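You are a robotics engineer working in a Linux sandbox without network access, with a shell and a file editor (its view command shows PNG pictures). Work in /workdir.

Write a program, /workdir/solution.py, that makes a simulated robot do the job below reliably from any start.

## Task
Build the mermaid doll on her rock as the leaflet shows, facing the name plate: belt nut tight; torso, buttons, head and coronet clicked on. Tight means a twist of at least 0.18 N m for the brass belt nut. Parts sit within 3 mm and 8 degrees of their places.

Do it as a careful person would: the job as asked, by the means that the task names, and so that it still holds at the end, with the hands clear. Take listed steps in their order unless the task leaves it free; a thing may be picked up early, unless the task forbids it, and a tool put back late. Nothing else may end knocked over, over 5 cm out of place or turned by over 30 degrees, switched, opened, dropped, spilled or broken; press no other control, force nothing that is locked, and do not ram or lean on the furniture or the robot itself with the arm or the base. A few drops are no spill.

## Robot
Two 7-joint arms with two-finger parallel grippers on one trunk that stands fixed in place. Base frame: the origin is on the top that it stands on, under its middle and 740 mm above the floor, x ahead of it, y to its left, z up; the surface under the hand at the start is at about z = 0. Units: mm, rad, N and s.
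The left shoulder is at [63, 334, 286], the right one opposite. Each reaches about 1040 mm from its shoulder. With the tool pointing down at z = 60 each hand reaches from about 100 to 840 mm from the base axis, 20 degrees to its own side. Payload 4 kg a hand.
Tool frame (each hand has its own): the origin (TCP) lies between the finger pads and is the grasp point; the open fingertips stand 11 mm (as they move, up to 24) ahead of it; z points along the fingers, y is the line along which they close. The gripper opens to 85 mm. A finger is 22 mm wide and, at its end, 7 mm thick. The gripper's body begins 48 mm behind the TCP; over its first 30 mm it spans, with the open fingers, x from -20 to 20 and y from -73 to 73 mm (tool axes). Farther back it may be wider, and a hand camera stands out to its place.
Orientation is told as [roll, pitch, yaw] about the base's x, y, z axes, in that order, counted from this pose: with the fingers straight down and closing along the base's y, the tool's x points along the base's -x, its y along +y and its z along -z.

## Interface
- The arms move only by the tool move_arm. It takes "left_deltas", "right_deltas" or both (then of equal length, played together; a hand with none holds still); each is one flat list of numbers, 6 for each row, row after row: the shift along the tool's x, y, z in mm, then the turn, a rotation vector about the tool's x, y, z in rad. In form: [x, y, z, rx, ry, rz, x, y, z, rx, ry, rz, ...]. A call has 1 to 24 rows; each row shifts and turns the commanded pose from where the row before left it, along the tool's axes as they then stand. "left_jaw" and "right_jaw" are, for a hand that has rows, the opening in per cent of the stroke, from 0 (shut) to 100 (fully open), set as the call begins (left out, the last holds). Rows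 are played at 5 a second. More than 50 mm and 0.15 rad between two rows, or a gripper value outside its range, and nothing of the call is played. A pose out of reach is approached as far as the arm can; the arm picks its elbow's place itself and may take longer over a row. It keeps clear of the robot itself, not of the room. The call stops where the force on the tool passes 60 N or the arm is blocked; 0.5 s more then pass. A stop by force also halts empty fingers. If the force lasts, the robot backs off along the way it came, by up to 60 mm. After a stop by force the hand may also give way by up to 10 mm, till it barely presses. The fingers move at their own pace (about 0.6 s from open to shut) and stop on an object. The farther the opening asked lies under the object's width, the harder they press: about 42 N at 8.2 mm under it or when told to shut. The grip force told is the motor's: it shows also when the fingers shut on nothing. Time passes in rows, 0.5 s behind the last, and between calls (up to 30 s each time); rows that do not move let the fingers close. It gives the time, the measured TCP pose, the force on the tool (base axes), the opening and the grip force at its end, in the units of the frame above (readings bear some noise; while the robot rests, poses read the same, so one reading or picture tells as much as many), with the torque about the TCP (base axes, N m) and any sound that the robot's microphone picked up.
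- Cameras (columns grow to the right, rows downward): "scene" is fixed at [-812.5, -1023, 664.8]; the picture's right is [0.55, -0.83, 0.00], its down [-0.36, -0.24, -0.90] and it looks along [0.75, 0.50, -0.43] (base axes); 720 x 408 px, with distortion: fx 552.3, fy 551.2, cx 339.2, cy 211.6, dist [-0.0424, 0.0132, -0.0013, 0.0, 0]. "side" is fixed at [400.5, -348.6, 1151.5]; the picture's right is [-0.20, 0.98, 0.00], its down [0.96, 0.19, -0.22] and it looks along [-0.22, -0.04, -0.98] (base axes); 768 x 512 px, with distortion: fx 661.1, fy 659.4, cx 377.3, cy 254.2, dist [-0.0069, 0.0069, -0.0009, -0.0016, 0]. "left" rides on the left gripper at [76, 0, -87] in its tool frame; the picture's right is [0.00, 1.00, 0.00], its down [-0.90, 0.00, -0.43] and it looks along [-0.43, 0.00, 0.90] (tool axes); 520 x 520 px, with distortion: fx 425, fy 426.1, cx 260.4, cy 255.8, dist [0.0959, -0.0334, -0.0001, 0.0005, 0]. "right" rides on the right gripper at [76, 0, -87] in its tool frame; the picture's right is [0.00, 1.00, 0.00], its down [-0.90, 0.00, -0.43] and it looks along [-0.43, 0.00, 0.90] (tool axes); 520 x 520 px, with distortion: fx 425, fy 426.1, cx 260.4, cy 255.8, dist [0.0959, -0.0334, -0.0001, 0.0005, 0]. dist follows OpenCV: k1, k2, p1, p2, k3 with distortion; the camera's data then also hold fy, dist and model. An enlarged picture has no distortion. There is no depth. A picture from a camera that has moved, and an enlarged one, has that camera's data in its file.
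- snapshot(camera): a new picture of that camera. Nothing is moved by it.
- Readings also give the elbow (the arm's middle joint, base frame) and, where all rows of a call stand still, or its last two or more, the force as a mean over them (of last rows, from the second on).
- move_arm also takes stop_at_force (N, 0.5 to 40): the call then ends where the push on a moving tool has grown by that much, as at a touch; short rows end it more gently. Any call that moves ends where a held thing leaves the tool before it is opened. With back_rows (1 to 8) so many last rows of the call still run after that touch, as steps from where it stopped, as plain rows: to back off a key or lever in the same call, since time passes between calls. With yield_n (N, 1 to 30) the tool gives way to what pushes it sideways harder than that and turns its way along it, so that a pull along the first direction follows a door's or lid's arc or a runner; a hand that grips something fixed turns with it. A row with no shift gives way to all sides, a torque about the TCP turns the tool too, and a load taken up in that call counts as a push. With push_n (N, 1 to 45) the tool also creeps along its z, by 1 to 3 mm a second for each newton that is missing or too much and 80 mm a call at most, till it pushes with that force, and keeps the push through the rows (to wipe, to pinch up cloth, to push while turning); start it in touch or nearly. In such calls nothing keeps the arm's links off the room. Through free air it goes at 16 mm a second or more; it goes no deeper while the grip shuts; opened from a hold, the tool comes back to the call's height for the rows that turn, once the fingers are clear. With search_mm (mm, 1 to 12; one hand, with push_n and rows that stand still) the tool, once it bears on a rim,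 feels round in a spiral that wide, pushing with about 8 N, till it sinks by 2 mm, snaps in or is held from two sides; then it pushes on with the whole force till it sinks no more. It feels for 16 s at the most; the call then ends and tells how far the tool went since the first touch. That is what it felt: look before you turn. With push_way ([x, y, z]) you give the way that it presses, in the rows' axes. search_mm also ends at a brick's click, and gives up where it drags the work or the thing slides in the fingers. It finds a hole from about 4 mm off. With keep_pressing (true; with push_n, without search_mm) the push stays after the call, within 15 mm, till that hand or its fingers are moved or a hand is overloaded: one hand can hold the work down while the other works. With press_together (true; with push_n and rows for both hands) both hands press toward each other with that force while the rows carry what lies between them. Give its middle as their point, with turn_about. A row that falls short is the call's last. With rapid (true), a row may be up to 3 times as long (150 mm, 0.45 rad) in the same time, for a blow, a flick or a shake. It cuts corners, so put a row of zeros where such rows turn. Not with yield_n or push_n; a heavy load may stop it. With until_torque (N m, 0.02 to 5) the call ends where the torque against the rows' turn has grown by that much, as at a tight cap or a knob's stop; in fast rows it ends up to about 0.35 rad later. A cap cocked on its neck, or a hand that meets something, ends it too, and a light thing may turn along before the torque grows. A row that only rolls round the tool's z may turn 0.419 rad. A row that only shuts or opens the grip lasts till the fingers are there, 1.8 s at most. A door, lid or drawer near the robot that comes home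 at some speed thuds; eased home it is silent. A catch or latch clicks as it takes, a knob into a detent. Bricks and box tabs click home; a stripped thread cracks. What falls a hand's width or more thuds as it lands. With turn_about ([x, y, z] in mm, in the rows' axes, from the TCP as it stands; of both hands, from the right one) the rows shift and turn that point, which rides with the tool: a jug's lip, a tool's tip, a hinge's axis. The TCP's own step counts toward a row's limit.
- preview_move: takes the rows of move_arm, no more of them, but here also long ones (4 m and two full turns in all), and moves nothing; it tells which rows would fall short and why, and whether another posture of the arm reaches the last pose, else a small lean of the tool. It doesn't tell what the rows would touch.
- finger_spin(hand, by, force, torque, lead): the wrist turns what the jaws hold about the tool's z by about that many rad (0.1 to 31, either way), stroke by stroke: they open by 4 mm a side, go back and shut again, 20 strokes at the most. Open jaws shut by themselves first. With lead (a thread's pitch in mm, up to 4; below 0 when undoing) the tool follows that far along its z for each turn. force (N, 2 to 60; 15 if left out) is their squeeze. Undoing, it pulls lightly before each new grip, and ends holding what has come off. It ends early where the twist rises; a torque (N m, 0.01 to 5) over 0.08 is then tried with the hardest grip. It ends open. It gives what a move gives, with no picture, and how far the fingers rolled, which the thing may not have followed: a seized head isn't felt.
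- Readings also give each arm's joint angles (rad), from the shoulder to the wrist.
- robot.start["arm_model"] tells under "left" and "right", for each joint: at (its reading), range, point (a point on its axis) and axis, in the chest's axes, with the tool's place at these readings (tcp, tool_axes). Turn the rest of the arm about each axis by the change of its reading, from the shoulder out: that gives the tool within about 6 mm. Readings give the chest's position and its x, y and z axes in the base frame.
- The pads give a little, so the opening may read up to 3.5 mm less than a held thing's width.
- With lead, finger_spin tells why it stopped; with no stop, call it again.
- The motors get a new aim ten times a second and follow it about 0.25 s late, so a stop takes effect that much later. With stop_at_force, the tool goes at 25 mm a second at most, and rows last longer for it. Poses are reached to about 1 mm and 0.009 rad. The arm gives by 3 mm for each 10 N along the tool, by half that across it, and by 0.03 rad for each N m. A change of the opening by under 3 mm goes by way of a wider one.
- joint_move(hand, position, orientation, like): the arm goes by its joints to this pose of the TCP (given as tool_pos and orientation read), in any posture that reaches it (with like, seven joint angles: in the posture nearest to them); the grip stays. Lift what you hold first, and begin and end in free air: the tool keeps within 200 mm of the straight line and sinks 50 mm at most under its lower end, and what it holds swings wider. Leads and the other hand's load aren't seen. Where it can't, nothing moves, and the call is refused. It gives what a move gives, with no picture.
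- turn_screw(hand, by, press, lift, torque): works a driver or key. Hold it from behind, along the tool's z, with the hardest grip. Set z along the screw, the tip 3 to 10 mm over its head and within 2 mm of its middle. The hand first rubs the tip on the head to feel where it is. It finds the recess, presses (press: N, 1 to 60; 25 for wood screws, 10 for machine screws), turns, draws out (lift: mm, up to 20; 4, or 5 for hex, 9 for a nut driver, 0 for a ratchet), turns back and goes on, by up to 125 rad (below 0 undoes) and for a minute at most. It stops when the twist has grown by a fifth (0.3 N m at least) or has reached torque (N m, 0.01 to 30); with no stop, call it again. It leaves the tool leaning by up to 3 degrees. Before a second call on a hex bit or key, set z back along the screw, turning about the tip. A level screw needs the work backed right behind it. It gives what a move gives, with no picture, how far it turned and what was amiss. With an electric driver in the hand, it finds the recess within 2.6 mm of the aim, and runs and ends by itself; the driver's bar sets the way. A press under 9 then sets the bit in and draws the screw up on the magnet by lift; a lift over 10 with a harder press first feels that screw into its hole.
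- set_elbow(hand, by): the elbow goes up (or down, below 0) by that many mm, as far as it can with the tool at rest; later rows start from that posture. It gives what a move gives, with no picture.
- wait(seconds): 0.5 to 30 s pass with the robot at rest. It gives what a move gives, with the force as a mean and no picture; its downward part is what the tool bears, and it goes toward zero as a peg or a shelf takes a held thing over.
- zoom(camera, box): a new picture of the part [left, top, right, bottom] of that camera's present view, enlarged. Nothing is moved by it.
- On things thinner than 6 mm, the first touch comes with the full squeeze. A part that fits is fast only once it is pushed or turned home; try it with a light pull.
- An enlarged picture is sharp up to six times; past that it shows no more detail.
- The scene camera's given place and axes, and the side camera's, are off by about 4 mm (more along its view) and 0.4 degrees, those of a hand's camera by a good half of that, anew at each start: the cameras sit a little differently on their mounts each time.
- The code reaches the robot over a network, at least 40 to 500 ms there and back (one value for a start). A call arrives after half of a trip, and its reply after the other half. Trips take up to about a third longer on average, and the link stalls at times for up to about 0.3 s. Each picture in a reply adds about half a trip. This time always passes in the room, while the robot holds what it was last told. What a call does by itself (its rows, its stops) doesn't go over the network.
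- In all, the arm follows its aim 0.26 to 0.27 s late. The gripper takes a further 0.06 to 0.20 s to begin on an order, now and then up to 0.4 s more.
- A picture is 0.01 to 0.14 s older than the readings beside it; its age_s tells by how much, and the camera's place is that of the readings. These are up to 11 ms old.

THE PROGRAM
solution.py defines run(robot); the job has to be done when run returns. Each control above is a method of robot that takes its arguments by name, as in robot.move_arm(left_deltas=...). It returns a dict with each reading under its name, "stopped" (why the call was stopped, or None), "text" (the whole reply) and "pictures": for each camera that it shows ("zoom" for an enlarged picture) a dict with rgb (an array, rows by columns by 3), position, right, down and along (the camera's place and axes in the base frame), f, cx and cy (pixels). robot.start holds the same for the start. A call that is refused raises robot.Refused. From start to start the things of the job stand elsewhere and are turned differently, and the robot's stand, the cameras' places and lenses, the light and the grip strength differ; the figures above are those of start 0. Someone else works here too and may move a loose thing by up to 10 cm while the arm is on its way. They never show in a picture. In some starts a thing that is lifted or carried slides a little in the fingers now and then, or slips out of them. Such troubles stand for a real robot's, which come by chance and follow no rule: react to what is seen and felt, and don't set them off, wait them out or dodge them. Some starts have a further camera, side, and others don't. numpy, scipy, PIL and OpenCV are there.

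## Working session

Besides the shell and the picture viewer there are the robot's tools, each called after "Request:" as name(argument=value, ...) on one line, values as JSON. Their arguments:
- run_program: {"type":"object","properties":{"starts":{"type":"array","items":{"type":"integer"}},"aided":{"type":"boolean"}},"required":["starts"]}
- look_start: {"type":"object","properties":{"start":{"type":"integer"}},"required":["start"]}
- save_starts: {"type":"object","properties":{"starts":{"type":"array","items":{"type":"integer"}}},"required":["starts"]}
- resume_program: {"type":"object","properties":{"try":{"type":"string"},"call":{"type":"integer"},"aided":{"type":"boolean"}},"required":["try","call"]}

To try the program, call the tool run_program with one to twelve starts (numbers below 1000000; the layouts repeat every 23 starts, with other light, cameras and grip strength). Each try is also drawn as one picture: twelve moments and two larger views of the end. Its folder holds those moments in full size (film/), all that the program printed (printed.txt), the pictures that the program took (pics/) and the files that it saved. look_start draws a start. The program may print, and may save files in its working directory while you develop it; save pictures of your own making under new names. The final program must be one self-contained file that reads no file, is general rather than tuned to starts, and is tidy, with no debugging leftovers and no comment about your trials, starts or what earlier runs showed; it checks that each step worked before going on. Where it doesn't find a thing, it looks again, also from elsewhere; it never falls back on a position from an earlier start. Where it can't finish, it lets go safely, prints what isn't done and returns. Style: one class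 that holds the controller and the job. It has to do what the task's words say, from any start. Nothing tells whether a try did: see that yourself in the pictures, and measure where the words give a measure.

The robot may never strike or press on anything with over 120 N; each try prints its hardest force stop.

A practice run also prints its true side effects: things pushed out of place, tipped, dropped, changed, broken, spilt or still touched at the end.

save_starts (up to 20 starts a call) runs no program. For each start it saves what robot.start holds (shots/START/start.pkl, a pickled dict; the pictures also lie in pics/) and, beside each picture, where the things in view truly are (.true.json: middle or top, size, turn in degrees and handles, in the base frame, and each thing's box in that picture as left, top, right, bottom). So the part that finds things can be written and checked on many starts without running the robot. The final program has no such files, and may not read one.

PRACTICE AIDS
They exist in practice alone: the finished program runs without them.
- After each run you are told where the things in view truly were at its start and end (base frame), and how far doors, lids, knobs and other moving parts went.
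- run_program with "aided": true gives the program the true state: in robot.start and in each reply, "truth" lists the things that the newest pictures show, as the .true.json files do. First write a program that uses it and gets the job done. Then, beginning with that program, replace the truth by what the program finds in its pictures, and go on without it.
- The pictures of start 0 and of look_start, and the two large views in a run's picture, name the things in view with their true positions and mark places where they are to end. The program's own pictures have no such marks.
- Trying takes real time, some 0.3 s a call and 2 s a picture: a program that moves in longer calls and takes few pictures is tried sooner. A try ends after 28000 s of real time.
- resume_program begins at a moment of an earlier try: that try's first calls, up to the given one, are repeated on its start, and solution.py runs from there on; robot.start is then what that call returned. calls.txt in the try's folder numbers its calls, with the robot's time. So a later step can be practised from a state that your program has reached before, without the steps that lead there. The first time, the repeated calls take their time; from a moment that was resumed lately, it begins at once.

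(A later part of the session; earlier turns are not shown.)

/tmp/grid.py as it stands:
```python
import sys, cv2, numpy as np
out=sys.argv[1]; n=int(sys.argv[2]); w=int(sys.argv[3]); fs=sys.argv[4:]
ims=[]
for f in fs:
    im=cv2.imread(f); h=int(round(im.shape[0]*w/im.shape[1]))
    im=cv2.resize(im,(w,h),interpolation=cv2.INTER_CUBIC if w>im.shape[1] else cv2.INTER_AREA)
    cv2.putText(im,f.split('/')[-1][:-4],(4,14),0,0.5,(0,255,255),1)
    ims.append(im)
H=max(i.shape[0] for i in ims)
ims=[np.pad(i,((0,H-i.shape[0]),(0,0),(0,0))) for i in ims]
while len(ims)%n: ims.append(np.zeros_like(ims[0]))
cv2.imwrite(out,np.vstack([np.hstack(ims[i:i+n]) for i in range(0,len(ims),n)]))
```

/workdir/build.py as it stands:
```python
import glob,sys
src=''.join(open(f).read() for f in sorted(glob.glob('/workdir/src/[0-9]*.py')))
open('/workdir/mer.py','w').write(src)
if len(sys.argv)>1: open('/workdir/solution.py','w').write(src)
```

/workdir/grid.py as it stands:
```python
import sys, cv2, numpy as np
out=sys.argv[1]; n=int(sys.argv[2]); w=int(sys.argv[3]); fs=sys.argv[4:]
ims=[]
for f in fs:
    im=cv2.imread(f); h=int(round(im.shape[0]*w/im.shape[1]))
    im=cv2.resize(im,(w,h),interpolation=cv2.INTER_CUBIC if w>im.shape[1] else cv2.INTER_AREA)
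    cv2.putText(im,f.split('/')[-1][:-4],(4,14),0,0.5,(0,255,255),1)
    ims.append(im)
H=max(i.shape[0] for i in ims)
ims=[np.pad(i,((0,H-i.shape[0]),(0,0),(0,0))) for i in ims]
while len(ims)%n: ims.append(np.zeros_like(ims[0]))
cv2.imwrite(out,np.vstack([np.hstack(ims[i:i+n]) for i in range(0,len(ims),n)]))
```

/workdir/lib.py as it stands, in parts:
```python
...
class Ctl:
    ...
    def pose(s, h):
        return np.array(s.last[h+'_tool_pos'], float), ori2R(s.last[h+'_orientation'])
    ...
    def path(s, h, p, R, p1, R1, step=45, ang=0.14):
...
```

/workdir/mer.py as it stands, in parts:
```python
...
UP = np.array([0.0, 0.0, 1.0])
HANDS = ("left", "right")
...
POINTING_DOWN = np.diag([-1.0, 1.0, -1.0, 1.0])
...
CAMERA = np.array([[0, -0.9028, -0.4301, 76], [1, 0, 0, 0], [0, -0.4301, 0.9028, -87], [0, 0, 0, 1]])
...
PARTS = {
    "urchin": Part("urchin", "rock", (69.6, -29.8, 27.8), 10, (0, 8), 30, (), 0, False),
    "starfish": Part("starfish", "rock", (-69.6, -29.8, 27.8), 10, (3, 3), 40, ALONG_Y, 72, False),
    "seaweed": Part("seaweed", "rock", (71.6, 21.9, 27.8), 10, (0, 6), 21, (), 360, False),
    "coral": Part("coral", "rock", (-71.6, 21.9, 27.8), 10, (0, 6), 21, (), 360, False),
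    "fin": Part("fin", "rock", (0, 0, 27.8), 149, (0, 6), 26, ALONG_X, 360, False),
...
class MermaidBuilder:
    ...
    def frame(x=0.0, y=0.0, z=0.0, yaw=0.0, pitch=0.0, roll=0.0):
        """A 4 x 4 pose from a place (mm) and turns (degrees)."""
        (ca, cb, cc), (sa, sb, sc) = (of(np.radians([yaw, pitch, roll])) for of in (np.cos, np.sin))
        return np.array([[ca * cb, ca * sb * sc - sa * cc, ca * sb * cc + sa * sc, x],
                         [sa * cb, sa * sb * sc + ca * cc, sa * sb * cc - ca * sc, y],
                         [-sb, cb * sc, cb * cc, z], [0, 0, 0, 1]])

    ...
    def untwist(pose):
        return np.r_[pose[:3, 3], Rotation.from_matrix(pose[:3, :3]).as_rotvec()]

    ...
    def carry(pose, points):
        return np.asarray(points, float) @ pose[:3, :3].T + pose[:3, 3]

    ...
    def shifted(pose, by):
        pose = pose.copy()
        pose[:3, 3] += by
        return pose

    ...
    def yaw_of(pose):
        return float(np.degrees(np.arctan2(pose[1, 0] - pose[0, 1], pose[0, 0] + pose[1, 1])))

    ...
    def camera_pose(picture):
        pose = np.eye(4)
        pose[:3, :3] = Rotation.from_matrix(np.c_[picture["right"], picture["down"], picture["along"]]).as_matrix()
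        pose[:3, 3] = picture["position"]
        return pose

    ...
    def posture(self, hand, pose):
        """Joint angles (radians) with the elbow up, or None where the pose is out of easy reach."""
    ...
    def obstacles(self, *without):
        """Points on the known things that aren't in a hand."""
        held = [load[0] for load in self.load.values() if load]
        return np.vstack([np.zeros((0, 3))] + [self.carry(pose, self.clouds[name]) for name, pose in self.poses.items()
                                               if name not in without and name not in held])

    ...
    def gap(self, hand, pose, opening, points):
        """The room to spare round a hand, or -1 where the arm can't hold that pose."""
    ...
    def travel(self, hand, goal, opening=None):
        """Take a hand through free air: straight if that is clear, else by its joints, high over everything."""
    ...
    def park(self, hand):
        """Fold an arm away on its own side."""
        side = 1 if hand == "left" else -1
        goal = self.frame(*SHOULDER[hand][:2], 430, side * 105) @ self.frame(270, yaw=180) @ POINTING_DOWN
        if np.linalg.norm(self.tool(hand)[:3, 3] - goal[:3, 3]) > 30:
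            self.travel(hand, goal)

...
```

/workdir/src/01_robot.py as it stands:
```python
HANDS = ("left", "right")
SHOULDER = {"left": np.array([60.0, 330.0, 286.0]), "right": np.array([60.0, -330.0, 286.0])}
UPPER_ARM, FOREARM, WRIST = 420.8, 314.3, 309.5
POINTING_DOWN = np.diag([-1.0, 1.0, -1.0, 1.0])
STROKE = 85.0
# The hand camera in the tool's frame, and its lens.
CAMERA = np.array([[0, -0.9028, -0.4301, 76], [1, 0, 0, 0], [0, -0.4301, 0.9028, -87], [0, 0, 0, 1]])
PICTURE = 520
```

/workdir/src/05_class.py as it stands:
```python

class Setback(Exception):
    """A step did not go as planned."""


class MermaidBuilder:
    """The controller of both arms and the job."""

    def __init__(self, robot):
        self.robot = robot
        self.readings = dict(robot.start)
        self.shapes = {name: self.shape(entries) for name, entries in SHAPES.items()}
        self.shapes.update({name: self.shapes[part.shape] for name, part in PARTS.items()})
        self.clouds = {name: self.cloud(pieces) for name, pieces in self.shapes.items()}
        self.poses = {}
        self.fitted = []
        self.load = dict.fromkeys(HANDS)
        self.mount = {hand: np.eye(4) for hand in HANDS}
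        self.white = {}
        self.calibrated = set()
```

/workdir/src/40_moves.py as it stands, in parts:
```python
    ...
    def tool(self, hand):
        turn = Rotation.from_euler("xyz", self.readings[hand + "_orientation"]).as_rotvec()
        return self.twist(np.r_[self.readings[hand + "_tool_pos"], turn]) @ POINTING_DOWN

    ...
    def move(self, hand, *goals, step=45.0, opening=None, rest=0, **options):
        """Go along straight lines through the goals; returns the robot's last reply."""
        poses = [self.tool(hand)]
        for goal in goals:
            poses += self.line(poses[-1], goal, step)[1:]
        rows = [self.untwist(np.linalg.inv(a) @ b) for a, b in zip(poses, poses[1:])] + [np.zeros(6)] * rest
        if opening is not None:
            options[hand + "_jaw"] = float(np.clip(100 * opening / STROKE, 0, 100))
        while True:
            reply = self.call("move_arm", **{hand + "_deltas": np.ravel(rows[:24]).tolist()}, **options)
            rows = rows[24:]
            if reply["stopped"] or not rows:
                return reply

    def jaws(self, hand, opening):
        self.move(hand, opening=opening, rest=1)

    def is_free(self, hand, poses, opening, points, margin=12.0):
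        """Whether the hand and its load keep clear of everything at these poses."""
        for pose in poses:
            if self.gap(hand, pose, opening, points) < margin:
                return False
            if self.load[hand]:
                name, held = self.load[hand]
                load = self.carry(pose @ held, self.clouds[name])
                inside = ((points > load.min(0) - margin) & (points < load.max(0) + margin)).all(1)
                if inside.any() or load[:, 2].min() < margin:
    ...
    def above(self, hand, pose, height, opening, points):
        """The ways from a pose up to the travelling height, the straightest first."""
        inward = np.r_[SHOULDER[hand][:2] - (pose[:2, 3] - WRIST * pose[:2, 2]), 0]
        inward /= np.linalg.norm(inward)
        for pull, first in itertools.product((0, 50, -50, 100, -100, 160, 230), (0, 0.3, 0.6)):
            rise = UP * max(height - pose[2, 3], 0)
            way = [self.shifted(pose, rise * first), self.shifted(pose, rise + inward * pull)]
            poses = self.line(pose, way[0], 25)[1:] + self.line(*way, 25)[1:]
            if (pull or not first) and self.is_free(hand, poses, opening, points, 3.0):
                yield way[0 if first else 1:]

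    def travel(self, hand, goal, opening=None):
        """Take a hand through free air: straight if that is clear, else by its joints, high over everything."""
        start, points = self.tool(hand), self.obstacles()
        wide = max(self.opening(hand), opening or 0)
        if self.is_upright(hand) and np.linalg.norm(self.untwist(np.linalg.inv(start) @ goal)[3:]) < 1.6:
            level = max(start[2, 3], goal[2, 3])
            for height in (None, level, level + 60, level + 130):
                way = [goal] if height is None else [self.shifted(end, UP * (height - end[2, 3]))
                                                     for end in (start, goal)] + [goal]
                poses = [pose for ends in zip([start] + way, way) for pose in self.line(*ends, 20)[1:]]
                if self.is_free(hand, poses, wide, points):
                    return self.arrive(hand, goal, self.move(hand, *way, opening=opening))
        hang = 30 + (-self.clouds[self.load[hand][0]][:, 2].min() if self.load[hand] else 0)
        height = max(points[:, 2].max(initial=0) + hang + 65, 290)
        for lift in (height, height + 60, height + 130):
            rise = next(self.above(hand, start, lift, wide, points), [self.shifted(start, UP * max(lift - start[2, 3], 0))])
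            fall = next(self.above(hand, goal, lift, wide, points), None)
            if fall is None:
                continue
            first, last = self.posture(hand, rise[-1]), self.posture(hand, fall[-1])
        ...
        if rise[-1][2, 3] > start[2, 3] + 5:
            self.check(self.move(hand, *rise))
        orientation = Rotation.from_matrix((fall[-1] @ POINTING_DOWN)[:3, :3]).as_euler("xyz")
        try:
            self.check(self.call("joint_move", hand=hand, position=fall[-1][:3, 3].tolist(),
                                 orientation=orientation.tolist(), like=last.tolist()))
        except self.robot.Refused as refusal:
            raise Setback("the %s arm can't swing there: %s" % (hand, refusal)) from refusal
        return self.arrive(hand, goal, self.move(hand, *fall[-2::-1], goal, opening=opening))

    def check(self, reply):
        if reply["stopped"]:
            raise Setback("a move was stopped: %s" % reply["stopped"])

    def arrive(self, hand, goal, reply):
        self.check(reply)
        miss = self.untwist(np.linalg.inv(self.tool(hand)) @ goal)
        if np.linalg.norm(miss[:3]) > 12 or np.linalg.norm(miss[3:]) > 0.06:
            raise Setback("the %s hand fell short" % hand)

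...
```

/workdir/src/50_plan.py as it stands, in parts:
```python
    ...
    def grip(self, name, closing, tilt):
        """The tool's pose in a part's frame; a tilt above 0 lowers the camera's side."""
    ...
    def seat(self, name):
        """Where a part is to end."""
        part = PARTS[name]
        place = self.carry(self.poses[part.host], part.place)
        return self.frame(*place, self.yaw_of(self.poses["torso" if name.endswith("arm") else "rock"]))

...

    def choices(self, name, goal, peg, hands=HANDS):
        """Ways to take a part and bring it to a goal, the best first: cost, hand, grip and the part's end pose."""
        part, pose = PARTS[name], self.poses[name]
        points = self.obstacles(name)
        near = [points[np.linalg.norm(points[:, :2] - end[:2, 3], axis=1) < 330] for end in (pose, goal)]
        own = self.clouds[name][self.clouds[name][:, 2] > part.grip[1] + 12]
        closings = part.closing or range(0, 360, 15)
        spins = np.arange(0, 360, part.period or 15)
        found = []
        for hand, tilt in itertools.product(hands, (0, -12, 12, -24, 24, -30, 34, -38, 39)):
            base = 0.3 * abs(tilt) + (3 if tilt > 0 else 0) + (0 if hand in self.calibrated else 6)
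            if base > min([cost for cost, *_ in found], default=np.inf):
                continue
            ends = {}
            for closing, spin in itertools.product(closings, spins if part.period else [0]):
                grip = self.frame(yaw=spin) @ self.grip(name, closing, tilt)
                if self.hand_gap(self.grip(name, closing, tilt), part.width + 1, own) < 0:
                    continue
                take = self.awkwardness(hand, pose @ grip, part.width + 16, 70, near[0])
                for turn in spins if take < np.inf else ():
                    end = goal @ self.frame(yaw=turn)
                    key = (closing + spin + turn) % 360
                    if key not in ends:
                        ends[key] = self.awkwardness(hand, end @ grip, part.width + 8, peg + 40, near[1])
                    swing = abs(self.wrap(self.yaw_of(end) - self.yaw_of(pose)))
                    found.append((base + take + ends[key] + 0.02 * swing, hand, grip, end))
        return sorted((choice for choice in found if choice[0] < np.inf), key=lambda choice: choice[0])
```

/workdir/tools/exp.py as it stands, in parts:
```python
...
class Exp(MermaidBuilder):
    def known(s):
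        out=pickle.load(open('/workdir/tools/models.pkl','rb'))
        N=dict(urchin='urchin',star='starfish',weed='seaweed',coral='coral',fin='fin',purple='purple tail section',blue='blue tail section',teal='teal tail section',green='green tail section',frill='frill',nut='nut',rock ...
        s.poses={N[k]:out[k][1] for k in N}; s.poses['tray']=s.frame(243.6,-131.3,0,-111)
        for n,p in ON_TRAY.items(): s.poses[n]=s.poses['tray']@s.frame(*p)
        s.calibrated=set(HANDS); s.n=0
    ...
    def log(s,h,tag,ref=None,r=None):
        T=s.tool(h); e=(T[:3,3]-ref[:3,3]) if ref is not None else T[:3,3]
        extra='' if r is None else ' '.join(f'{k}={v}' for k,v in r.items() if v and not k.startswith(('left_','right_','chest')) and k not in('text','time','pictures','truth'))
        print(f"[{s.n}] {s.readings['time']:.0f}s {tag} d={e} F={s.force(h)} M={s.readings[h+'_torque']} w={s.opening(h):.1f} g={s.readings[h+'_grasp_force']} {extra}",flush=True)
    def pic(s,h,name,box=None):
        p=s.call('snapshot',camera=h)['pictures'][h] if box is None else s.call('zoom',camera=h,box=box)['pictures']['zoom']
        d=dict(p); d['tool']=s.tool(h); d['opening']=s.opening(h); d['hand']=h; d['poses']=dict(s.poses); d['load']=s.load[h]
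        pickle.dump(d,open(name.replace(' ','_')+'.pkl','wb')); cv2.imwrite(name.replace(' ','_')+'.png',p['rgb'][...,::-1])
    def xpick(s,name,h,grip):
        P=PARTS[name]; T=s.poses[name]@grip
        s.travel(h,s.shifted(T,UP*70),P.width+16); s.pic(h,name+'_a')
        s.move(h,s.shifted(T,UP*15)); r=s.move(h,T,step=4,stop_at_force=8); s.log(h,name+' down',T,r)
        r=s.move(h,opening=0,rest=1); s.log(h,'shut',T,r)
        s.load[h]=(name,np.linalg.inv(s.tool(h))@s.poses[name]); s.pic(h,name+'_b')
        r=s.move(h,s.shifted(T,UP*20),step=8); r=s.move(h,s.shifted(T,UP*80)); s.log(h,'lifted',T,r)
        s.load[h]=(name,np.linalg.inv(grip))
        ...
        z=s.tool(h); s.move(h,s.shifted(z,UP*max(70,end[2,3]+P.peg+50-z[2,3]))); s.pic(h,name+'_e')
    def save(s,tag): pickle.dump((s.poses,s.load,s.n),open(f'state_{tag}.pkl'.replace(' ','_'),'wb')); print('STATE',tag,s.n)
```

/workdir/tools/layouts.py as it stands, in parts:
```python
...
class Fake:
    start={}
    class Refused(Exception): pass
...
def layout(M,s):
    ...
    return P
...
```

Request:
run_program(starts=[1])

```text
start 1: the program crashed; ended at 162 s after 88 calls; force stops 0; side effects: none; picture: runs/010_start1/film.png
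truly, at the start (base frame, mm): display rock middle [279.0, 101.0, 88.0], turned -99.0 degrees; pink tail fin middle [172.0, 257.0, 6.0], turned -126.0 degrees; purple tail section middle [183.0, 428.0, 12.0], turned -80.0 degrees; blue tail section middle [452.0, 266.0, 12.0], turned -99.0 degrees; teal tail section middle [394.0, 346.0, 12.0], turned -99.0 degrees; green tail section middle [371.0, 264.0, 12.0], turned -99.0 degrees; yellow hip frill middle [492.0, 329.0, 5.0], turned -97.0 degrees; right doll arm middle [325.0, -118.0, 53.0], turned -111.0 degrees; left doll arm middle [299.0, -186.0, 53.0], turned -111.0 degrees; pearl necklace middle [160.0, -110.0, 12.0], turned -111.0 degrees; red yarn wig middle [222.0, -191.0, 47.0], turned -111.0 degrees; red coral middle [320.0, 357.0, 31.0], turned -99.0 degrees; felt seaweed middle [308.0, 428.0, 35.0], turned -134.0 degrees; orange starfish middle [234.0, 336.0, 7.0], turned -134.0 degrees; white sea urchin middle [537.0, 392.0, 10.0], turned -113.0 degrees; brass belt nut middle [416.0, 424.0, 6.0], turned -99.0 degrees
truly, at the end (base frame, mm): display rock middle [279.0, 101.0, 88.0], turned -99.0 degrees; pink tail fin middle [251.0, 101.0, 34.0], turned -89.0 degrees; purple tail section middle [183.0, 428.0, 12.0], turned -80.0 degrees; blue tail section middle [452.0, 266.0, 12.0], turned -99.0 degrees; teal tail section middle [394.0, 346.0, 12.0], turned -99.0 degrees; green tail section middle [371.0, 264.0, 12.0], turned -99.0 degrees; yellow hip frill middle [492.0, 329.0, 5.0], turned -97.0 degrees; right doll arm middle [325.0, -118.0, 53.0], turned -111.0 degrees; left doll arm middle [299.0, -186.0, 53.0], turned -111.0 degrees; pearl necklace middle [160.0, -110.0, 12.0], turned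 -111.0 degrees; red yarn wig middle [222.0, -191.0, 47.0], turned -111.0 degrees; red coral middle [312.0, 167.0, 59.0], turned -101.0 degrees; felt seaweed middle [289.0, 26.0, 63.0], turned -96.0 degrees; orange starfish middle [211.0, 334.0, 7.0], turned -157.0 degrees; white sea urchin middle [245.0, 42.0, 43.0], turned -94.0 degrees; brass belt nut middle [416.0, 424.0, 6.0], turned -99.0 degrees
[-0.6  0.4  0.4] M=[-0.01, 0.03, 0.01] w=21.0 g=38.8 
[66] 116s lower d=[-0.3  0.4  1.5] F=[-1.3  3.4  2.2] M=[0.07, -0.01, 0.0] w=21.0 g=38.6 stopped=stopped in row 11 (left hand): the force on the tool changed by as much as was asked; the commanded pose now lies on the row's line, as far along as the tool got left joints allow a turn about the tool's z of=[5.236, -3.491] stopped in row 11 (left hand)=the force on the tool changed by as much as was asked; the commanded pose now lies on the row's line, as far along as the tool got
[67] 117s open d=[315.  168.3  57. ] F=[0.5 0.2 0.5] M=[0.0, 0.0, 0.0] w=29.6 g=0.0 left joints allow a turn about the tool's z of=[5.236, -3.491]
STATE coral 69
[75] 141s fin down d=[-0.9 -0.1  0.8] F=[-1.   0.9  0.6] M=[0.0, -0.04, 0.02] w=42.3 g=0.0 right joints allow a turn about the tool's z of=[1.571, -5.76]
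[76] 142s shut d=[-0.7  0.1  1.2] F=[-0.2 -0.5  0.5] M=[-0.01, 0.01, 0.04] w=25.9 g=38.5 right joints allow a turn about the tool's z of=[1.571, -5.76]
[79] 146s lifted d=[-0.3 -0.4 79.5] F=[-0.7  0.3 -0.8] M=[0.02, -0.02, 0.01] w=25.9 g=39.0 right joints allow a turn about the tool's z of=[1.571, -5.585]
[83] 150s hover d=[  0.5   0.2 154.6] F=[-0.8 -0.2  0.3] M=[0.0, 0.01, 0.02] w=25.9 g=38.2 
[84] 154s lower d=[ -0.6   0.7 138.3] F=[ 0.3 -0.5 -1. ] M=[-0.01, -0.02, 0.01] w=25.9 g=38.6 right joints allow a turn about the tool's z of=[2.618, -5.236]
[85] 158s lower d=[-0.3  0.4 85.7] F=[ 3.4 -1.   1.6] M=[0.02, -0.05, 0.0] w=25.9 g=38.5 right joints allow a turn about the tool's z of=[2.618, -5.236]
STATE finheld 85
[86] 160s open d=[278.2 101.2 139.7] F=[ 0.8 -0.2 -0.3] M=[0.01, -0.01, 0.03] w=35.0 g=0.1 right joints allow a turn about the tool's z of=[2.618, -5.236]
STATE fin 88
== purple tail section 14.719272766887865 -24.000000000000004
Traceback (most recent call last):
  File "solution.py", line 20, in run
    s.xpick(name,h,grip); T=s.xhover(name,h,end)
    ~~~~~~~^^^^^^^^^^^^^
  File "/workdir/tools/exp.py", line 24, in xpick
    s.travel(h,s.shifted(T,UP*70),P.width+16); s.pic(h,name+'_a')
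    ~~~~~~~~^^^^^^^^^^^^^^^^^^^^^^^^^^^^^^^^^
  File "/workdir/mer.py", line 619, in travel
    raise Setback("there is no free way for the %s hand" % hand)
mer.Setback: there is no free way for the right hand
```

```bash
cd /workdir; sed -i "s/if v and not k.startswith(('left_','right_','chest'))/if v and not k.startswith(('left','right','chest','stopped in'))/; s/extra='' if r is None else ' '.join(f'{k}={v}'/extra='' if r is None else ' '.join(f'{k}={str(v)[:330 if k!=\"stopped\" else 60]}'/" tools/exp.py; cut -c1-150 runs/010_start1/printed.txt | sed 's/left joints.*//' | head -42; cd runs/010_start1; python3 ../../grid.py /tmp/h.png 6 260 urchin_{a,b,c,d,e}.png starfish_{a,b,c,e}.png seaweed_{b,d,e}.png coral_{b,d,e}.png fin_{b,d,e}.png
```

```text
[2] 11s parked d=[  -9.2 -590.2  430.7] F=[-0.7  0.2  0.7] M=[-0.02, -0.01, -0.02] w=85.0 g=0.1 
== urchin 10.141055201181869 -0.0
[7] 24s urchin down d=[ 0.3 -0.6 -0.4] F=[0.5 0.2 0.4] M=[0.01, 0.01, -0.01] w=46.4 g=0.0 
[8] 26s shut d=[ 0.3 -0.6 -0.1] F=[-0.4  0.1  0. ] M=[0.02, -0.02, 0.0] w=29.4 g=39.0 
[11] 29s lifted d=[-1.1 -0.3 81.2] F=[-0.5  0.7 -0.2] M=[0.01, 0.01, 0.0] w=29.4 g=38.6 
[15] 36s hover d=[ 2.1  1.1 14.5] F=[ 0.2  1.4 -0.1] M=[0.0, 0.0, 0.0] w=29.4 g=38.8 
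[16] 38s lower d=[ 1.5  0.2 11.1] F=[-0.2 -0.6  0.8] M=[0.0, 0.02, -0.02] w=29.4 g=38.4 stopped=stopped in row 6 (left hand): the force on the tool ch
[17] 40s open d=[240.8  36.9  64.2] F=[0.4 0.2 0.1] M=[0.0, 0.03, -0.01] w=38.6 g=0.0 
STATE urchin 19
== starfish 21.952886327095612 34.0
[25] 53s starfish down d=[0.2 1.6 0.9] F=[ 0.9 -0.4 -0.4] M=[-0.02, 0.01, 0.01] w=55.7 g=0.1 
[26] 55s shut d=[0.  1.5 1. ] F=[ 0.2  0.3 -0.5] M=[-0.02, -0.01, -0.04] w=0.0 g=27.3 
[29] 59s lifted d=[ 0.3 -0.  79.5] F=[ 0.4 -0.2 -0.6] M=[-0.01, 0.05, -0.01] w=0.0 g=27.5 
[33] 63s hover d=[ 0.3  1.7 13. ] F=[0.5 0.  0.6] M=[0.01, 0.01, -0.03] w=0.0 g=28.1 
[34] 66s lower d=[0.4 0.6 6.3] F=[0.3 0.3 0.5] M=[-0.02, -0.02, 0.01] w=0.0 g=28.0 stopped=stopped in row 9 (left hand): the force on the tool changed
[35] 67s open d=[269.3 182.4  60.8] F=[-0.4  0.4  0.7] M=[-0.05, 0.0, -0.04] w=48.7 g=0.1 
STATE starfish 37
== seaweed 27.655212362346095 12.000000000000002
[41] 76s seaweed down d=[ 3.1  1.8 -0.6] F=[ 0.4 -0.8 -0.9] M=[-0.01, 0.0, -0.03] w=36.7 g=0.0 
[42] 77s shut d=[ 3.   1.8 -0.4] F=[0.1 0.3 0. ] M=[0.04, -0.01, -0.01] w=21.0 g=38.7 
[45] 81s lifted d=[ 0.1 -1.6 81.2] F=[-0.2  1.1 -0.1] M=[-0.01, 0.03, 0.05] w=21.0 g=38.7 
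[49] 87s hover d=[ 1.4  1.2 13.6] F=[-0.2 -0.4  0. ] M=[-0.01, 0.03, 0.01] w=21.0 g=38.5 
[50] 89s lower d=[ 1.9  1.1 10.5] F=[-0.1  0.   0. ] M=[0.02, -0.02, -0.02] w=21.0 g=38.3 stopped=stopped in row 6 (left hand): the force on the tool 
[51] 91s open d=[293.7  28.5  65.8] F=[-0.4 -0.7  0. ] M=[-0.01, -0.02, 0.0] w=29.8 g=0.0 
STATE seaweed 53
== coral 17.375664701206922 12.000000000000002
[57] 101s coral down d=[-0.8 -1.5  1.1] F=[-0.4  0.   0. ] M=[0.01, 0.01, -0.03] w=37.0 g=0.1 
[58] 103s shut d=[-0.6 -1.5  1.3] F=[-0.2  0.1 -0.5] M=[0.02, 0.0, 0.03] w=21.0 g=38.3 
[61] 106s lifted d=[-0.2 -0.1 79.8] F=[ 0.4 -0.6 -0.5] M=[-0.04, 0.04, 0.02] w=21.0 g=38.8 
[65] 112s hover d=[ 0.3  1.7 13.4] F=[-0.6  0.4  0.4] M=[-0.01, 0.03, 0.01] w=21.0 g=38.8 
[66] 116s lower d=[-0.3  0.4  1.5] F=[-1.3  3.4  2.2] M=[0.07, -0.01, 0.0] w=21.0 g=38.6 stopped=stopped in row 11 (left hand): the force on the tool 
[67] 117s open d=[315.  168.3  57. ] F=[0.5 0.2 0.5] M=[0.0, 0.0, 0.0] w=29.6 g=0.0 
STATE coral 69
[75] 141s fin down d=[-0.9 -0.1  0.8] F=[-1.   0.9  0.6] M=[0.0, -0.04, 0.02] w=42.3 g=0.0 right joints allow a turn about the tool's z of=[1.571, -5.
[76] 142s shut d=[-0.7  0.1  1.2] F=[-0.2 -0.5  0.5] M=[-0.01, 0.01, 0.04] w=25.9 g=38.5 right joints allow a turn about the tool's z of=[1.571, -5.76
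[79] 146s lifted d=[-0.3 -0.4 79.5] F=[-0.7  0.3 -0.8] M=[0.02, -0.02, 0.01] w=25.9 g=39.0 right joints allow a turn about the tool's z of=[1.571, -5.
[83] 150s hover d=[  0.5   0.2 154.6] F=[-0.8 -0.2  0.3] M=[0.0, 0.01, 0.02] w=25.9 g=38.2 
[84] 154s lower d=[ -0.6   0.7 138.3] F=[ 0.3 -0.5 -1. ] M=[-0.01, -0.02, 0.01] w=25.9 g=38.6 right joints allow a turn about the tool's z of=[2.618, 
[85] 158s lower d=[-0.3  0.4 85.7] F=[ 3.4 -1.   1.6] M=[0.02, -0.05, 0.0] w=25.9 g=38.5 right joints allow a turn about the tool's z of=[2.618, -5.23
STATE finheld 85
[86] 160s open d=[278.2 101.2 139.7] F=[ 0.8 -0.2 -0.3] M=[0.01, -0.01, 0.03] w=35.0 g=0.1 right joints allow a turn about the tool's z of=[2.618, -5.
STATE fin 88
```

View /tmp/h.png

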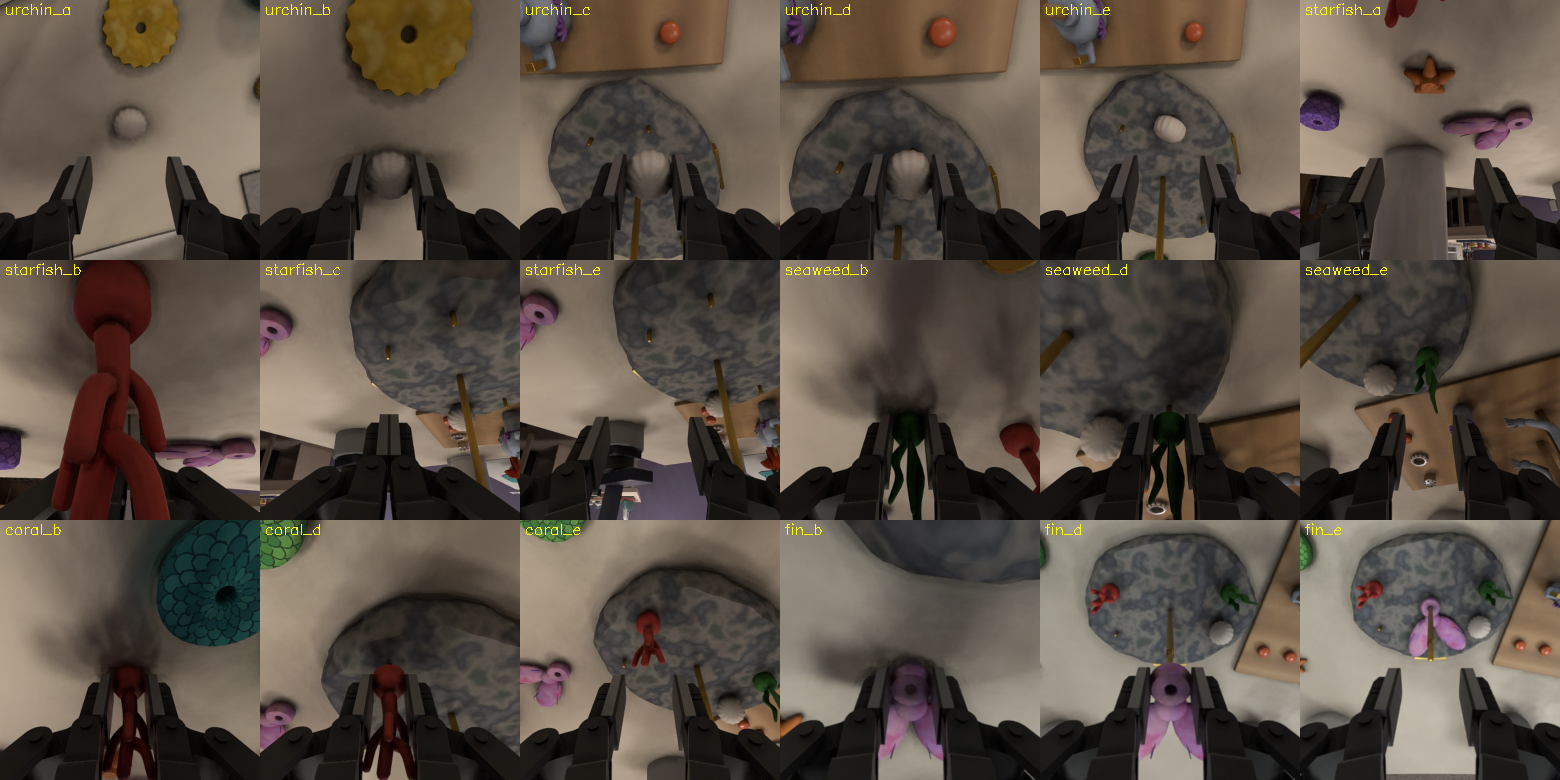

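```bash
cd /workdir
python3 - <<'E'
import re
s=open('/workdir/src/40_moves.py').read()
s=s.replace('''        poses = [self.tool(hand)]
        for goal in goals:''','''        poses = [self.aim[hand]]
        for goal in goals:''')
s=s.replace('''            if reply["stopped"] or not rows:
                return reply
''','''            if reply["stopped"] or not rows:
                break
        own_way = reply["stopped"] or "push_n" in options or "yield_n" in options
        self.aim[hand] = self.tool(hand) if own_way else poses[-1]
        return reply

    def settle(self, hand, goal, within=0.7):
        """Correct what the arm has missed of a pose."""
        for _ in range(3):
            miss = self.untwist(np.linalg.inv(self.tool(hand)) @ goal)
            if np.linalg.norm(miss[:3]) < within and np.linalg.norm(miss[3:]) < 0.012:
                return
            self.aim[hand] = self.tool(hand)
            self.check(self.move(hand, goal, step=10, rest=1))
''')
s=s.replace('''        start, points = self.tool(hand), self.obstacles()
''','''        start, points = self.aim[hand], self.obstacles()
''')
s=s.replace('''        return self.arrive(hand, goal, self.move(hand, *fall[-2::-1], goal, opening=opening))''','''        self.aim[hand] = fall[-1]
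        return self.arrive(hand, goal, self.move(hand, *fall[-2::-1], goal, opening=opening, rest=2))''')
s=s.replace("self.move(hand, *way, opening=opening))","self.move(hand, *way, opening=opening, rest=2))")
s=s.replace('''        for pull, first in itertools.product((0, 50, -50, 100, -100, 160, 230), (0, 0.3, 0.6)):''','''        for pull, first in itertools.product((0, 50, -50, 100, -100, 160, 230, 300), (0, 0.3, 0.6)):''')
open('/workdir/src/40_moves.py','w').write(s)
s=open('/workdir/src/05_class.py').read()
s=s.replace('''        self.load = dict''','''        self.aim = {hand: self.tool(hand) for hand in HANDS}
        self.load = dict''')
open('/workdir/src/05_class.py','w').write(s)
s=open('/workdir/tools/layouts.py').read()
s=s.replace("start={}","start={h+k:[0.,0,0] for h in HANDS for k in ('_tool_pos','_orientation')}")
open('/workdir/tools/layouts.py','w').write(s)
E
python3 build.py
cat > /tmp/t.py <<'E'
import sys; sys.path.insert(0,'/workdir/tools')
from layouts import *
np.set_printoptions(precision=4,suppress=True)
M=MermaidBuilder(Fake); A=[]
for f in glob.glob('/workdir/runs/009_start1/*.pkl'):
    d=pickle.load(open(f,'rb')); T=np.eye(4); T[:3,3],T[:3,:3]=d['tool']; A.append(M.untwist(np.linalg.inv(T@CAMERA)@M.camera_pose(d)))
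print(np.mean(A,0),np.std(A,0))
for s in range(6):
  d=pickle.load(open(f'/workdir/shots/{s}/start.pkl','rb')); M.readings=d
  for h in HANDS: print(s,h,M.untwist(np.linalg.inv(M.tool(h)@CAMERA)@M.camera_pose(d['pictures'][h])),d['pictures'][h]['f'],d['pictures'][h]['cx'],M.tool(h)[:3,3])
print(d['pictures']['left'].keys(), d.keys())
E
python3 /tmp/t.py
```

```text
[-0.0163  0.1459  0.4281  0.     -0.0001  0.0003] [0.5019 0.4125 0.3689 0.0008 0.0007 0.0008]
0 left [-0.3     1.0446  0.8299 -0.      0.0008  0.0012] 425.0 260.4 [542.4 -32.1 336.6]
0 right [-0.5    -0.086   0.1806  0.0001  0.0011  0.0012] 425.0 260.4 [ 454.1 -486.2  254.7]
1 left [-0.4     0.4105  0.4714 -0.     -0.0006 -0.0003] 425.0 260.4 [422.4 342.6 293.8]
1 right [-0.2     0.0043  0.2236 -0.0005 -0.0008  0.0008] 425.0 260.4 [375.8 -15.3 353.9]
2 left [-0.2    -0.3999  0.1418 -0.      0.      0.0006] 425.0 260.4 [375.  -30.5 261.9]
2 right [ 0.1    -0.0473 -0.1333 -0.0002  0.0002  0.0006] 425.0 260.4 [ 423.4 -458.9  267. ]
3 left [-0.7    -0.6192  0.3696 -0.0034  0.0008  0.0007] 425.0 260.4 [530.9 442.7 253.6]
3 right [ 0.     -0.1806 -0.086  -0.003   0.0006  0.0004] 425.0 260.4 [376.1 -10.7 318. ]
4 left [ 0.6    -0.1678  0.5847 -0.0012  0.0004 -0.0006] 425.0 260.4 [485.3 453.9 348.2]
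4 right [-0.2     0.4514  0.215  -0.0009  0.0006 -0.0003] 425.0 260.4 [454.6 -69.2 295.7]
5 left [-0.1     0.6887  1.0481  0.0009 -0.0007 -0.0008] 425.0 260.4 [455.3 297.1 327.6]
5 right [-0.4     0.1806  0.086   0.0002 -0.0002  0.    ] 425.0 260.4 [454.2 -72.2 253.5]
dict_keys(['position', 'right', 'down', 'along', 'f', 'cx', 'cy', 'fy', 'dist', 'model', 'age_s', 'rgb']) dict_keys(['stopped', 'text', 'time', 'left_tool_pos', 'left_orientation', 'left_wrist_force', 'left_torque', 'left_opening', 'left_grasp_force', 'left_joint angles', 'left_elbow', 'right_tool_pos', 'right_orientation', 'right_wrist_force', 'right_torque', 'right_opening', 'right_grasp_force', 'right_joint angles', 'right_elbow', 'chest position', 'chest axes', 'pictures', 'arm_model'])
```

```bash
cd /workdir; sed -i 's/-0.4301, 76\]/-0.4301, 75.7]/; s/0.9028, -87\]/0.9028, -86.7]/' src/01_robot.py
python3 - <<'E'
s=open('/workdir/src/50_plan.py').read()
s=s.replace('''        for hand, tilt in itertools.product(hands, (0, -12, 12, -24, 24, -30, 34, -38, 39)):
''','''        for hand, tilt in itertools.product(hands, tilts):
''').replace("hands=HANDS):","hands=HANDS, tilts=(0, -12, 12, -24, 24, -30, 34, -38, 39)):").replace("part.width + 16, 70","part.width + 12, 70")
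open('/workdir/src/50_plan.py','w').write(s)
s=open('/workdir/tools/exp.py').read()
i=s.index('    def xpick'); j=s.index('    def save')
s=s[:i]+'''    def zat(s,h,name,X,size):
        C=s.tool(h)@CAMERA; p=s.carry(np.linalg.inv(C),X); uv=p[:2]/p[2]*425+[260.4,255.8]; w=np.clip(425*size/2/p[2],43,259); u,v=np.clip(uv,w+.01,519.9-w)
        s.pic(h,name,[float(u-w),float(v-w),float(u+w),float(v+w)])
    def xpick(s,name,h,grip):
        P=PARTS[name]; T=s.poses[name]@grip; mid=s.carry(s.poses[name],s.clouds[name].mean(0)); size=np.ptp(s.clouds[name],axis=0).max()+30
        s.travel(h,s.shifted(T,UP*70),P.width+12); s.zat(h,name+'_a',mid,size)
        s.move(h,s.shifted(T,UP*15),rest=1); s.log(h,name+' near',s.shifted(T,UP*15)); s.settle(h,s.shifted(T,UP*15)); r=s.move(h,T,step=4,stop_at_force=8); s.log(h,'down',T,r)
        r=s.move(h,opening=0,rest=1); s.log(h,'shut',T,r)
        s.load[h]=(name,np.linalg.inv(s.tool(h))@s.poses[name]); s.zat(h,name+'_b',mid,size)
        held=s.load[h][1]; r=s.move(h,s.shifted(T,UP*20),step=8); r=s.move(h,s.shifted(T,UP*80)); s.log(h,'lifted',None,r)
        mid_=s.carry(held,[0,0,P.grip[1]]); held=s.shifted(held,[0,-mid_[1],0]); s.load[h]=(name,held)
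    def xhover(s,name,h,end,off=(0,0,0)):
        P=PARTS[name]; T=s.shifted(end@np.linalg.inv(s.load[h][1]),off); size=np.ptp(s.clouds[name],axis=0).max()+30
        s.travel(h,s.shifted(T,UP*(P.peg+45))); s.zat(h,name+'_c',end[:3,3]+UP*(P.peg+35),size+25)
        H=s.shifted(T,UP*(P.peg+4)); s.move(h,H,rest=1); s.log(h,'hover',H); s.settle(h,H); s.log(h,'settled',H); s.zat(h,name+'_d',end[:3,3]+UP*(P.peg+10),size); return T
    def xlower(s,name,h,T,fall=0):
        P=PARTS[name]; way=(-UP@T[:3,:3]).tolist()
        r=s.move(h,s.shifted(T,UP*max(P.peg-8,fall-1.5)),step=1.5,stop_at_force=8); s.log(h,'enter',T,r)
        if r['stopped'] and s.tool(h)[2,3]-T[2,3]>P.peg-4:
            r=s.move(h,rest=2,push_n=8,search_mm=4,push_way=way); s.log(h,'search',T,r); print(r['text'][:400])
            T=T.copy(); T[:2,3]=s.tool(h)[:2,3]
        if s.tool(h)[2,3]-T[2,3]>fall+8:
            r=s.move(h,s.shifted(T,UP*(fall+6)),step=5,stop_at_force=10); s.log(h,'slide',T,r)
        r=s.move(h,s.shifted(T,UP*(fall-1.5)),step=1.5,stop_at_force=10); s.log(h,'lower',T,r)
        if P.click:
            for f in (12,25,40):
                r=s.move(h,rest=4,push_n=f,push_way=way); s.log(h,'press%d'%f,T,r)
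                if 'click' in r['text']: print(r['text'][:200]); break
    def xdrop(s,name,h,end):
        P=PARTS[name]; r=s.move(h,opening=P.width+9,rest=1); s.log(h,'open',None,r); s.load[h]=None; s.poses[name]=end
        z=s.tool(h); s.move(h,s.shifted(z,UP*max(70,end[2,3]+P.peg+40-z[2,3]))); s.zat(h,name+'_e',s.carry(end,s.clouds[name].mean(0)),np.ptp(s.clouds[name],axis=0).max()+45)
    def whole(s,name,hands,tilts,fall=0,off=(0,0,0),drop=True):
        P=PARTS[name]; c=s.choices(name,s.shifted(s.seat(name),UP*fall),P.peg-fall,hands,tilts); cost,h,grip,end=c[0]; end=s.shifted(end,-UP*fall)
        print('==',name,h,'%.1f tilt %.0f'%(cost,np.degrees(np.arcsin(-grip[2,0]))))
        s.park('left' if h=='right' else 'right')
        s.xpick(name,h,grip); T=s.xhover(name,h,end,off); s.save(name+'_hover'); s.xlower(name,h,T,fall)
        if drop: s.xdrop(name,h,end)
        s.save(name)
'''+s[j:]
s=s.replace("pickle.dump((s.poses,s.load,s.n)","pickle.dump((s.poses,s.load,s.n,s.aim)")
s+='''    def restore(s,run,tag):
        s.poses,s.load,s.n,s.aim=pickle.load(open(f'/workdir/runs/{run}/state_{tag}.pkl'.replace(' ','_'),'rb'))
'''
open('/workdir/tools/exp.py','w').write(s)
E
python3 build.py
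cat > solution.py <<'E'
import sys; sys.path.insert(0,'/workdir/tools')
from exp import *
def run(robot):
    s=Exp(robot); s.known(); L=('left',); R=('right',)
    s.whole('starfish',R,(0,))
    name='fin'; h='right'; grip=s.grip(name,270,0); s.xpick(name,h,grip)
    end=s.frame(230,262,0,-60)
    for x,y,yaw in itertools.product((220,240,200),(300,280,320),(-60,-75,-45,-90,-105)):
        s.poses['fin']=s.frame(x,y,0,yaw); ld=s.load[h]; s.load[h]=None
        c=s.choices('fin',s.seat('fin'),149); s.load[h]=ld
        if c and s.gap(h,s.poses['fin']@grip,40,s.obstacles())>5: end=s.poses['fin']; print('stage',x,y,yaw,c[0][:2]); break
    T=end@grip; s.travel(h,s.shifted(T,UP*50)); s.move(h,s.shifted(T,UP*8),rest=1); s.settle(h,s.shifted(T,UP*8)); r=s.move(h,s.shifted(T,-UP),step=2,stop_at_force=5); s.log(h,'staged',T,r)
    end=s.tool(h)@s.load[h][1]; end=s.frame(*end[:2,3],0,s.yaw_of(end))
    s.move(h,opening=40,rest=1); s.load[h]=None; s.poses['fin']=end; s.move(h,s.shifted(T,UP*80))
    s.whole('fin',HANDS,(34,39))
    s.whole('purple tail section',L,(-30,),fall=15)
    s.whole('blue tail section',L,(0,),fall=52,off=(2.5,0,0))
    s.whole('teal tail section',L,(-24,-30),fall=0,off=(0,-3,0))
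    s.whole('green tail section',L,(0,))
    s.whole('frill',L,(0,))
    s.whole('nut',L,(0,),drop=False)
E

```

```text
(no output)
```

Request:
run_program(starts=[1])

```text
start 1: the program crashed; ended at 82 s after 41 calls; force stops 0; side effects: none; picture: runs/011_start1/film.png
truly, at the start (base frame, mm): display rock middle [279.0, 101.0, 88.0], turned -99.0 degrees; pink tail fin middle [172.0, 257.0, 6.0], turned -126.0 degrees; purple tail section middle [183.0, 428.0, 12.0], turned -80.0 degrees; blue tail section middle [452.0, 266.0, 12.0], turned -99.0 degrees; teal tail section middle [394.0, 346.0, 12.0], turned -99.0 degrees; green tail section middle [371.0, 264.0, 12.0], turned -99.0 degrees; yellow hip frill middle [492.0, 329.0, 5.0], turned -97.0 degrees; right doll arm middle [325.0, -118.0, 53.0], turned -111.0 degrees; left doll arm middle [299.0, -186.0, 53.0], turned -111.0 degrees; pearl necklace middle [160.0, -110.0, 12.0], turned -111.0 degrees; red yarn wig middle [222.0, -191.0, 47.0], turned -111.0 degrees; red coral middle [320.0, 357.0, 31.0], turned -99.0 degrees; felt seaweed middle [308.0, 428.0, 35.0], turned -134.0 degrees; orange starfish middle [234.0, 336.0, 7.0], turned -134.0 degrees; white sea urchin middle [537.0, 392.0, 10.0], turned -113.0 degrees; brass belt nut middle [416.0, 424.0, 6.0], turned -99.0 degrees
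truly, at the end (base frame, mm): display rock middle [279.0, 101.0, 88.0], turned -99.0 degrees; pink tail fin middle [192.0, 291.0, 6.0], turned -74.0 degrees; purple tail section middle [183.0, 428.0, 12.0], turned -80.0 degrees; blue tail section middle [452.0, 266.0, 12.0], turned -99.0 degrees; teal tail section middle [394.0, 346.0, 12.0], turned -99.0 degrees; green tail section middle [371.0, 264.0, 12.0], turned -99.0 degrees; yellow hip frill middle [492.0, 329.0, 5.0], turned -97.0 degrees; right doll arm middle [325.0, -118.0, 53.0], turned -111.0 degrees; left doll arm middle [299.0, -186.0, 53.0], turned -111.0 degrees; pearl necklace middle [160.0, -110.0, 12.0], turned -111.0 degrees; red yarn wig middle [222.0, -191.0, 47.0], turned -111.0 degrees; red coral middle [320.0, 357.0, 31.0], turned -99.0 degrees; felt seaweed middle [308.0, 428.0, 35.0], turned -134.0 degrees; orange starfish middle [260.0, 173.0, 35.0], turned -99.0 degrees; white sea urchin middle [537.0, 392.0, 10.0], turned -113.0 degrees; brass belt nut middle [416.0, 424.0, 6.0], turned -99.0 degrees
 0.4] M=[-0.02, 0.01, 0.06] w=39.9 g=38.7 
[16] 43s hover d=[-1.3  0.8 -3.2] F=[ 0.1 -0.4 -0.3] M=[0.04, 0.0, 0.03] w=39.9 g=38.6 
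[19] 47s settled d=[ 1. -1. -0.] F=[-0.2  0.5 -0.2] M=[0.0, -0.01, -0.02] w=39.9 g=39.0 
STATE starfish_hover 20
[21] 50s enter d=[ 0.8 -0.8 10.9] F=[-0.8  0.2  0. ] M=[-0.03, 0.02, 0.01] w=39.9 g=38.6 stopped=stopped in row 7 (right hand): the force on the tool changed
[22] 53s search d=[0.2 0.9 0.1] F=[-0.5  0.9  0.4] M=[0.03, 0.01, 0.0] w=39.9 g=39.0 stopped=stopped in row 2 (right hand): it sank and bears again, or i the right tool went since the first touch=[-0.6, 1.5, -10.8]
time: 53.2
left_tool_pos: [-9.9, 590.8, 429.9]
left_orientation: [-0.002, 0.0, -1.309]
left_wrist_force: [-0.5, 0.0, 0.4]
left_mean force: [0.0, 0.1, -0.03]
left_torque: [0.0, -0.05, 0.01]
left_opening: 85.2
left_grasp_force: 0.2
left_joint angles: [-1.731, -0.105, 0.089, 1.564, 0.012, 1.682, -0.012]
left_elbow: [58.8, 287.8, 705.5]
right_tool_pos: [263.4, 176.8, 51.4]
right_orientation: [-0.016, 
[23] 54s lower d=[0.  0.4 0.2] F=[ 0.2 -1.7  2.4] M=[-0.04, 0.0, 0.0] w=39.9 g=39.1 
[24] 56s open d=[263.5 177.2  50. ] F=[-0.5 -0.4 -0.1] M=[-0.01, 0.02, 0.0] w=49.6 g=0.0 
STATE starfish 26
[29] 64s fin near d=[ 0.8 -0.3  0.5] F=[-0.5  0.2 -0.1] M=[-0.02, 0.0, 0.0] w=38.5 g=0.0 
[31] 66s down d=[0.4 1.1 0. ] F=[ 0.1  0.7 -1. ] M=[0.02, 0.01, 0.0] w=38.5 g=0.1 
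[32] 68s shut d=[0.3 1.2 0.1] F=[-0.1  0.3  0.5] M=[-0.01, 0.01, 0.01] w=25.9 g=38.6 
[35] 72s lifted d=[194.1 240.2 105.1] F=[ 0.5  0.2 -0.5] M=[0.04, -0.02, -0.01] w=25.9 g=38.6 
stage 220 300 -75 (np.float64(32.64079385354128), 'left')
[39] 79s staged d=[-0.6 -1.1 -0.2] F=[-0.3 -0.4  2.2] M=[-0.06, 0.03, 0.0] w=25.9 g=38.9 
== fin left 31.9 tilt 39
Traceback (most recent call last):
  File "solution.py", line 15, in run
    s.whole('fin',HANDS,(34,39))
    ~~~~~~~^^^^^^^^^^^^^^^^^^^^^
  File "/workdir/tools/exp.py", line 56, in whole
    s.park('left' if h=='right' else 'right')
    ~~~~~~^^^^^^^^^^^^^^^^^^^^^^^^^^^^^^^^^^^
  File "/workdir/mer.py", line 659, in park
    self.travel(hand, goal)
    ~~~~~~~~~~~^^^^^^^^^^^^
  File "/workdir/mer.py", line 632, in travel
    raise Setback("there is no free way for the %s hand" % hand)
mer.Setback: there is no free way for the right hand
```

```bash
cd /workdir; cut -c1-200 runs/011_start1/printed.txt | head -12; cat > /tmp/t.py <<'E'
import sys; sys.path.insert(0,'/workdir/tools')
from layouts import *
M=MermaidBuilder(Fake); M.poses=layout(M,1)
g=M.frame(60,-330,430,-105) @ M.frame(270, yaw=180) @ POINTING_DOWN
print(M.posture('right',g),M.gap('right',g,85,M.obstacles()))
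T=M.frame(220,300,0,-75)@M.grip('fin',270,0)
for z in (80,200,290,350,420): print(M.posture('right',M.shifted(T,UP*z)))
E
python3 /tmp/t.py
```

```text
== starfish right 6.3 tilt -0
[6] 29s starfish near d=[-0.5  0.1  1.3] F=[-0.2  0.3 -0.8] M=[-0.05, 0.01, -0.04] w=52.6 g=0.0 
[9] 34s down d=[-0.3 -0.5 -0.8] F=[ 0.4  0.1 -0.3] M=[0.03, 0.01, 0.05] w=52.0 g=0.0 
[10] 35s shut d=[-0.3 -0.5 -0.8] F=[-0.2  0.5  0.6] M=[0.0, 0.02, 0.0] w=39.9 g=38.8 
[13] 39s lifted d=[238.9 337.8 103.5] F=[-0.1 -0.3  0.4] M=[-0.02, 0.01, 0.06] w=39.9 g=38.7 
[16] 43s hover d=[-1.3  0.8 -3.2] F=[ 0.1 -0.4 -0.3] M=[0.04, 0.0, 0.03] w=39.9 g=38.6 
[19] 47s settled d=[ 1. -1. -0.] F=[-0.2  0.5 -0.2] M=[0.0, -0.01, -0.02] w=39.9 g=39.0 
STATE starfish_hover 20
[21] 50s enter d=[ 0.8 -0.8 10.9] F=[-0.8  0.2  0. ] M=[-0.03, 0.02, 0.01] w=39.9 g=38.6 stopped=stopped in row 7 (right hand): the force on the tool changed
[22] 53s search d=[0.2 0.9 0.1] F=[-0.5  0.9  0.4] M=[0.03, 0.01, 0.0] w=39.9 g=39.0 stopped=stopped in row 2 (right hand): it sank and bears again, or i the right tool went since the first touch=[-0.
time: 53.2
left_tool_pos: [-9.9, 590.8, 429.9]
[-1.83259571e+00 -1.00844012e-01  0.00000000e+00  1.56056943e+00
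 -0.00000000e+00  1.68186724e+00  1.52848339e-16] 30.0
[ 1.32208634  0.99232506  0.          0.90528222 -0.          1.24398538
 -1.06028695]
[ 1.32208634  0.92370908  0.          0.66144812 -0.          1.55643546
 -1.06028695]
None
None
None
```

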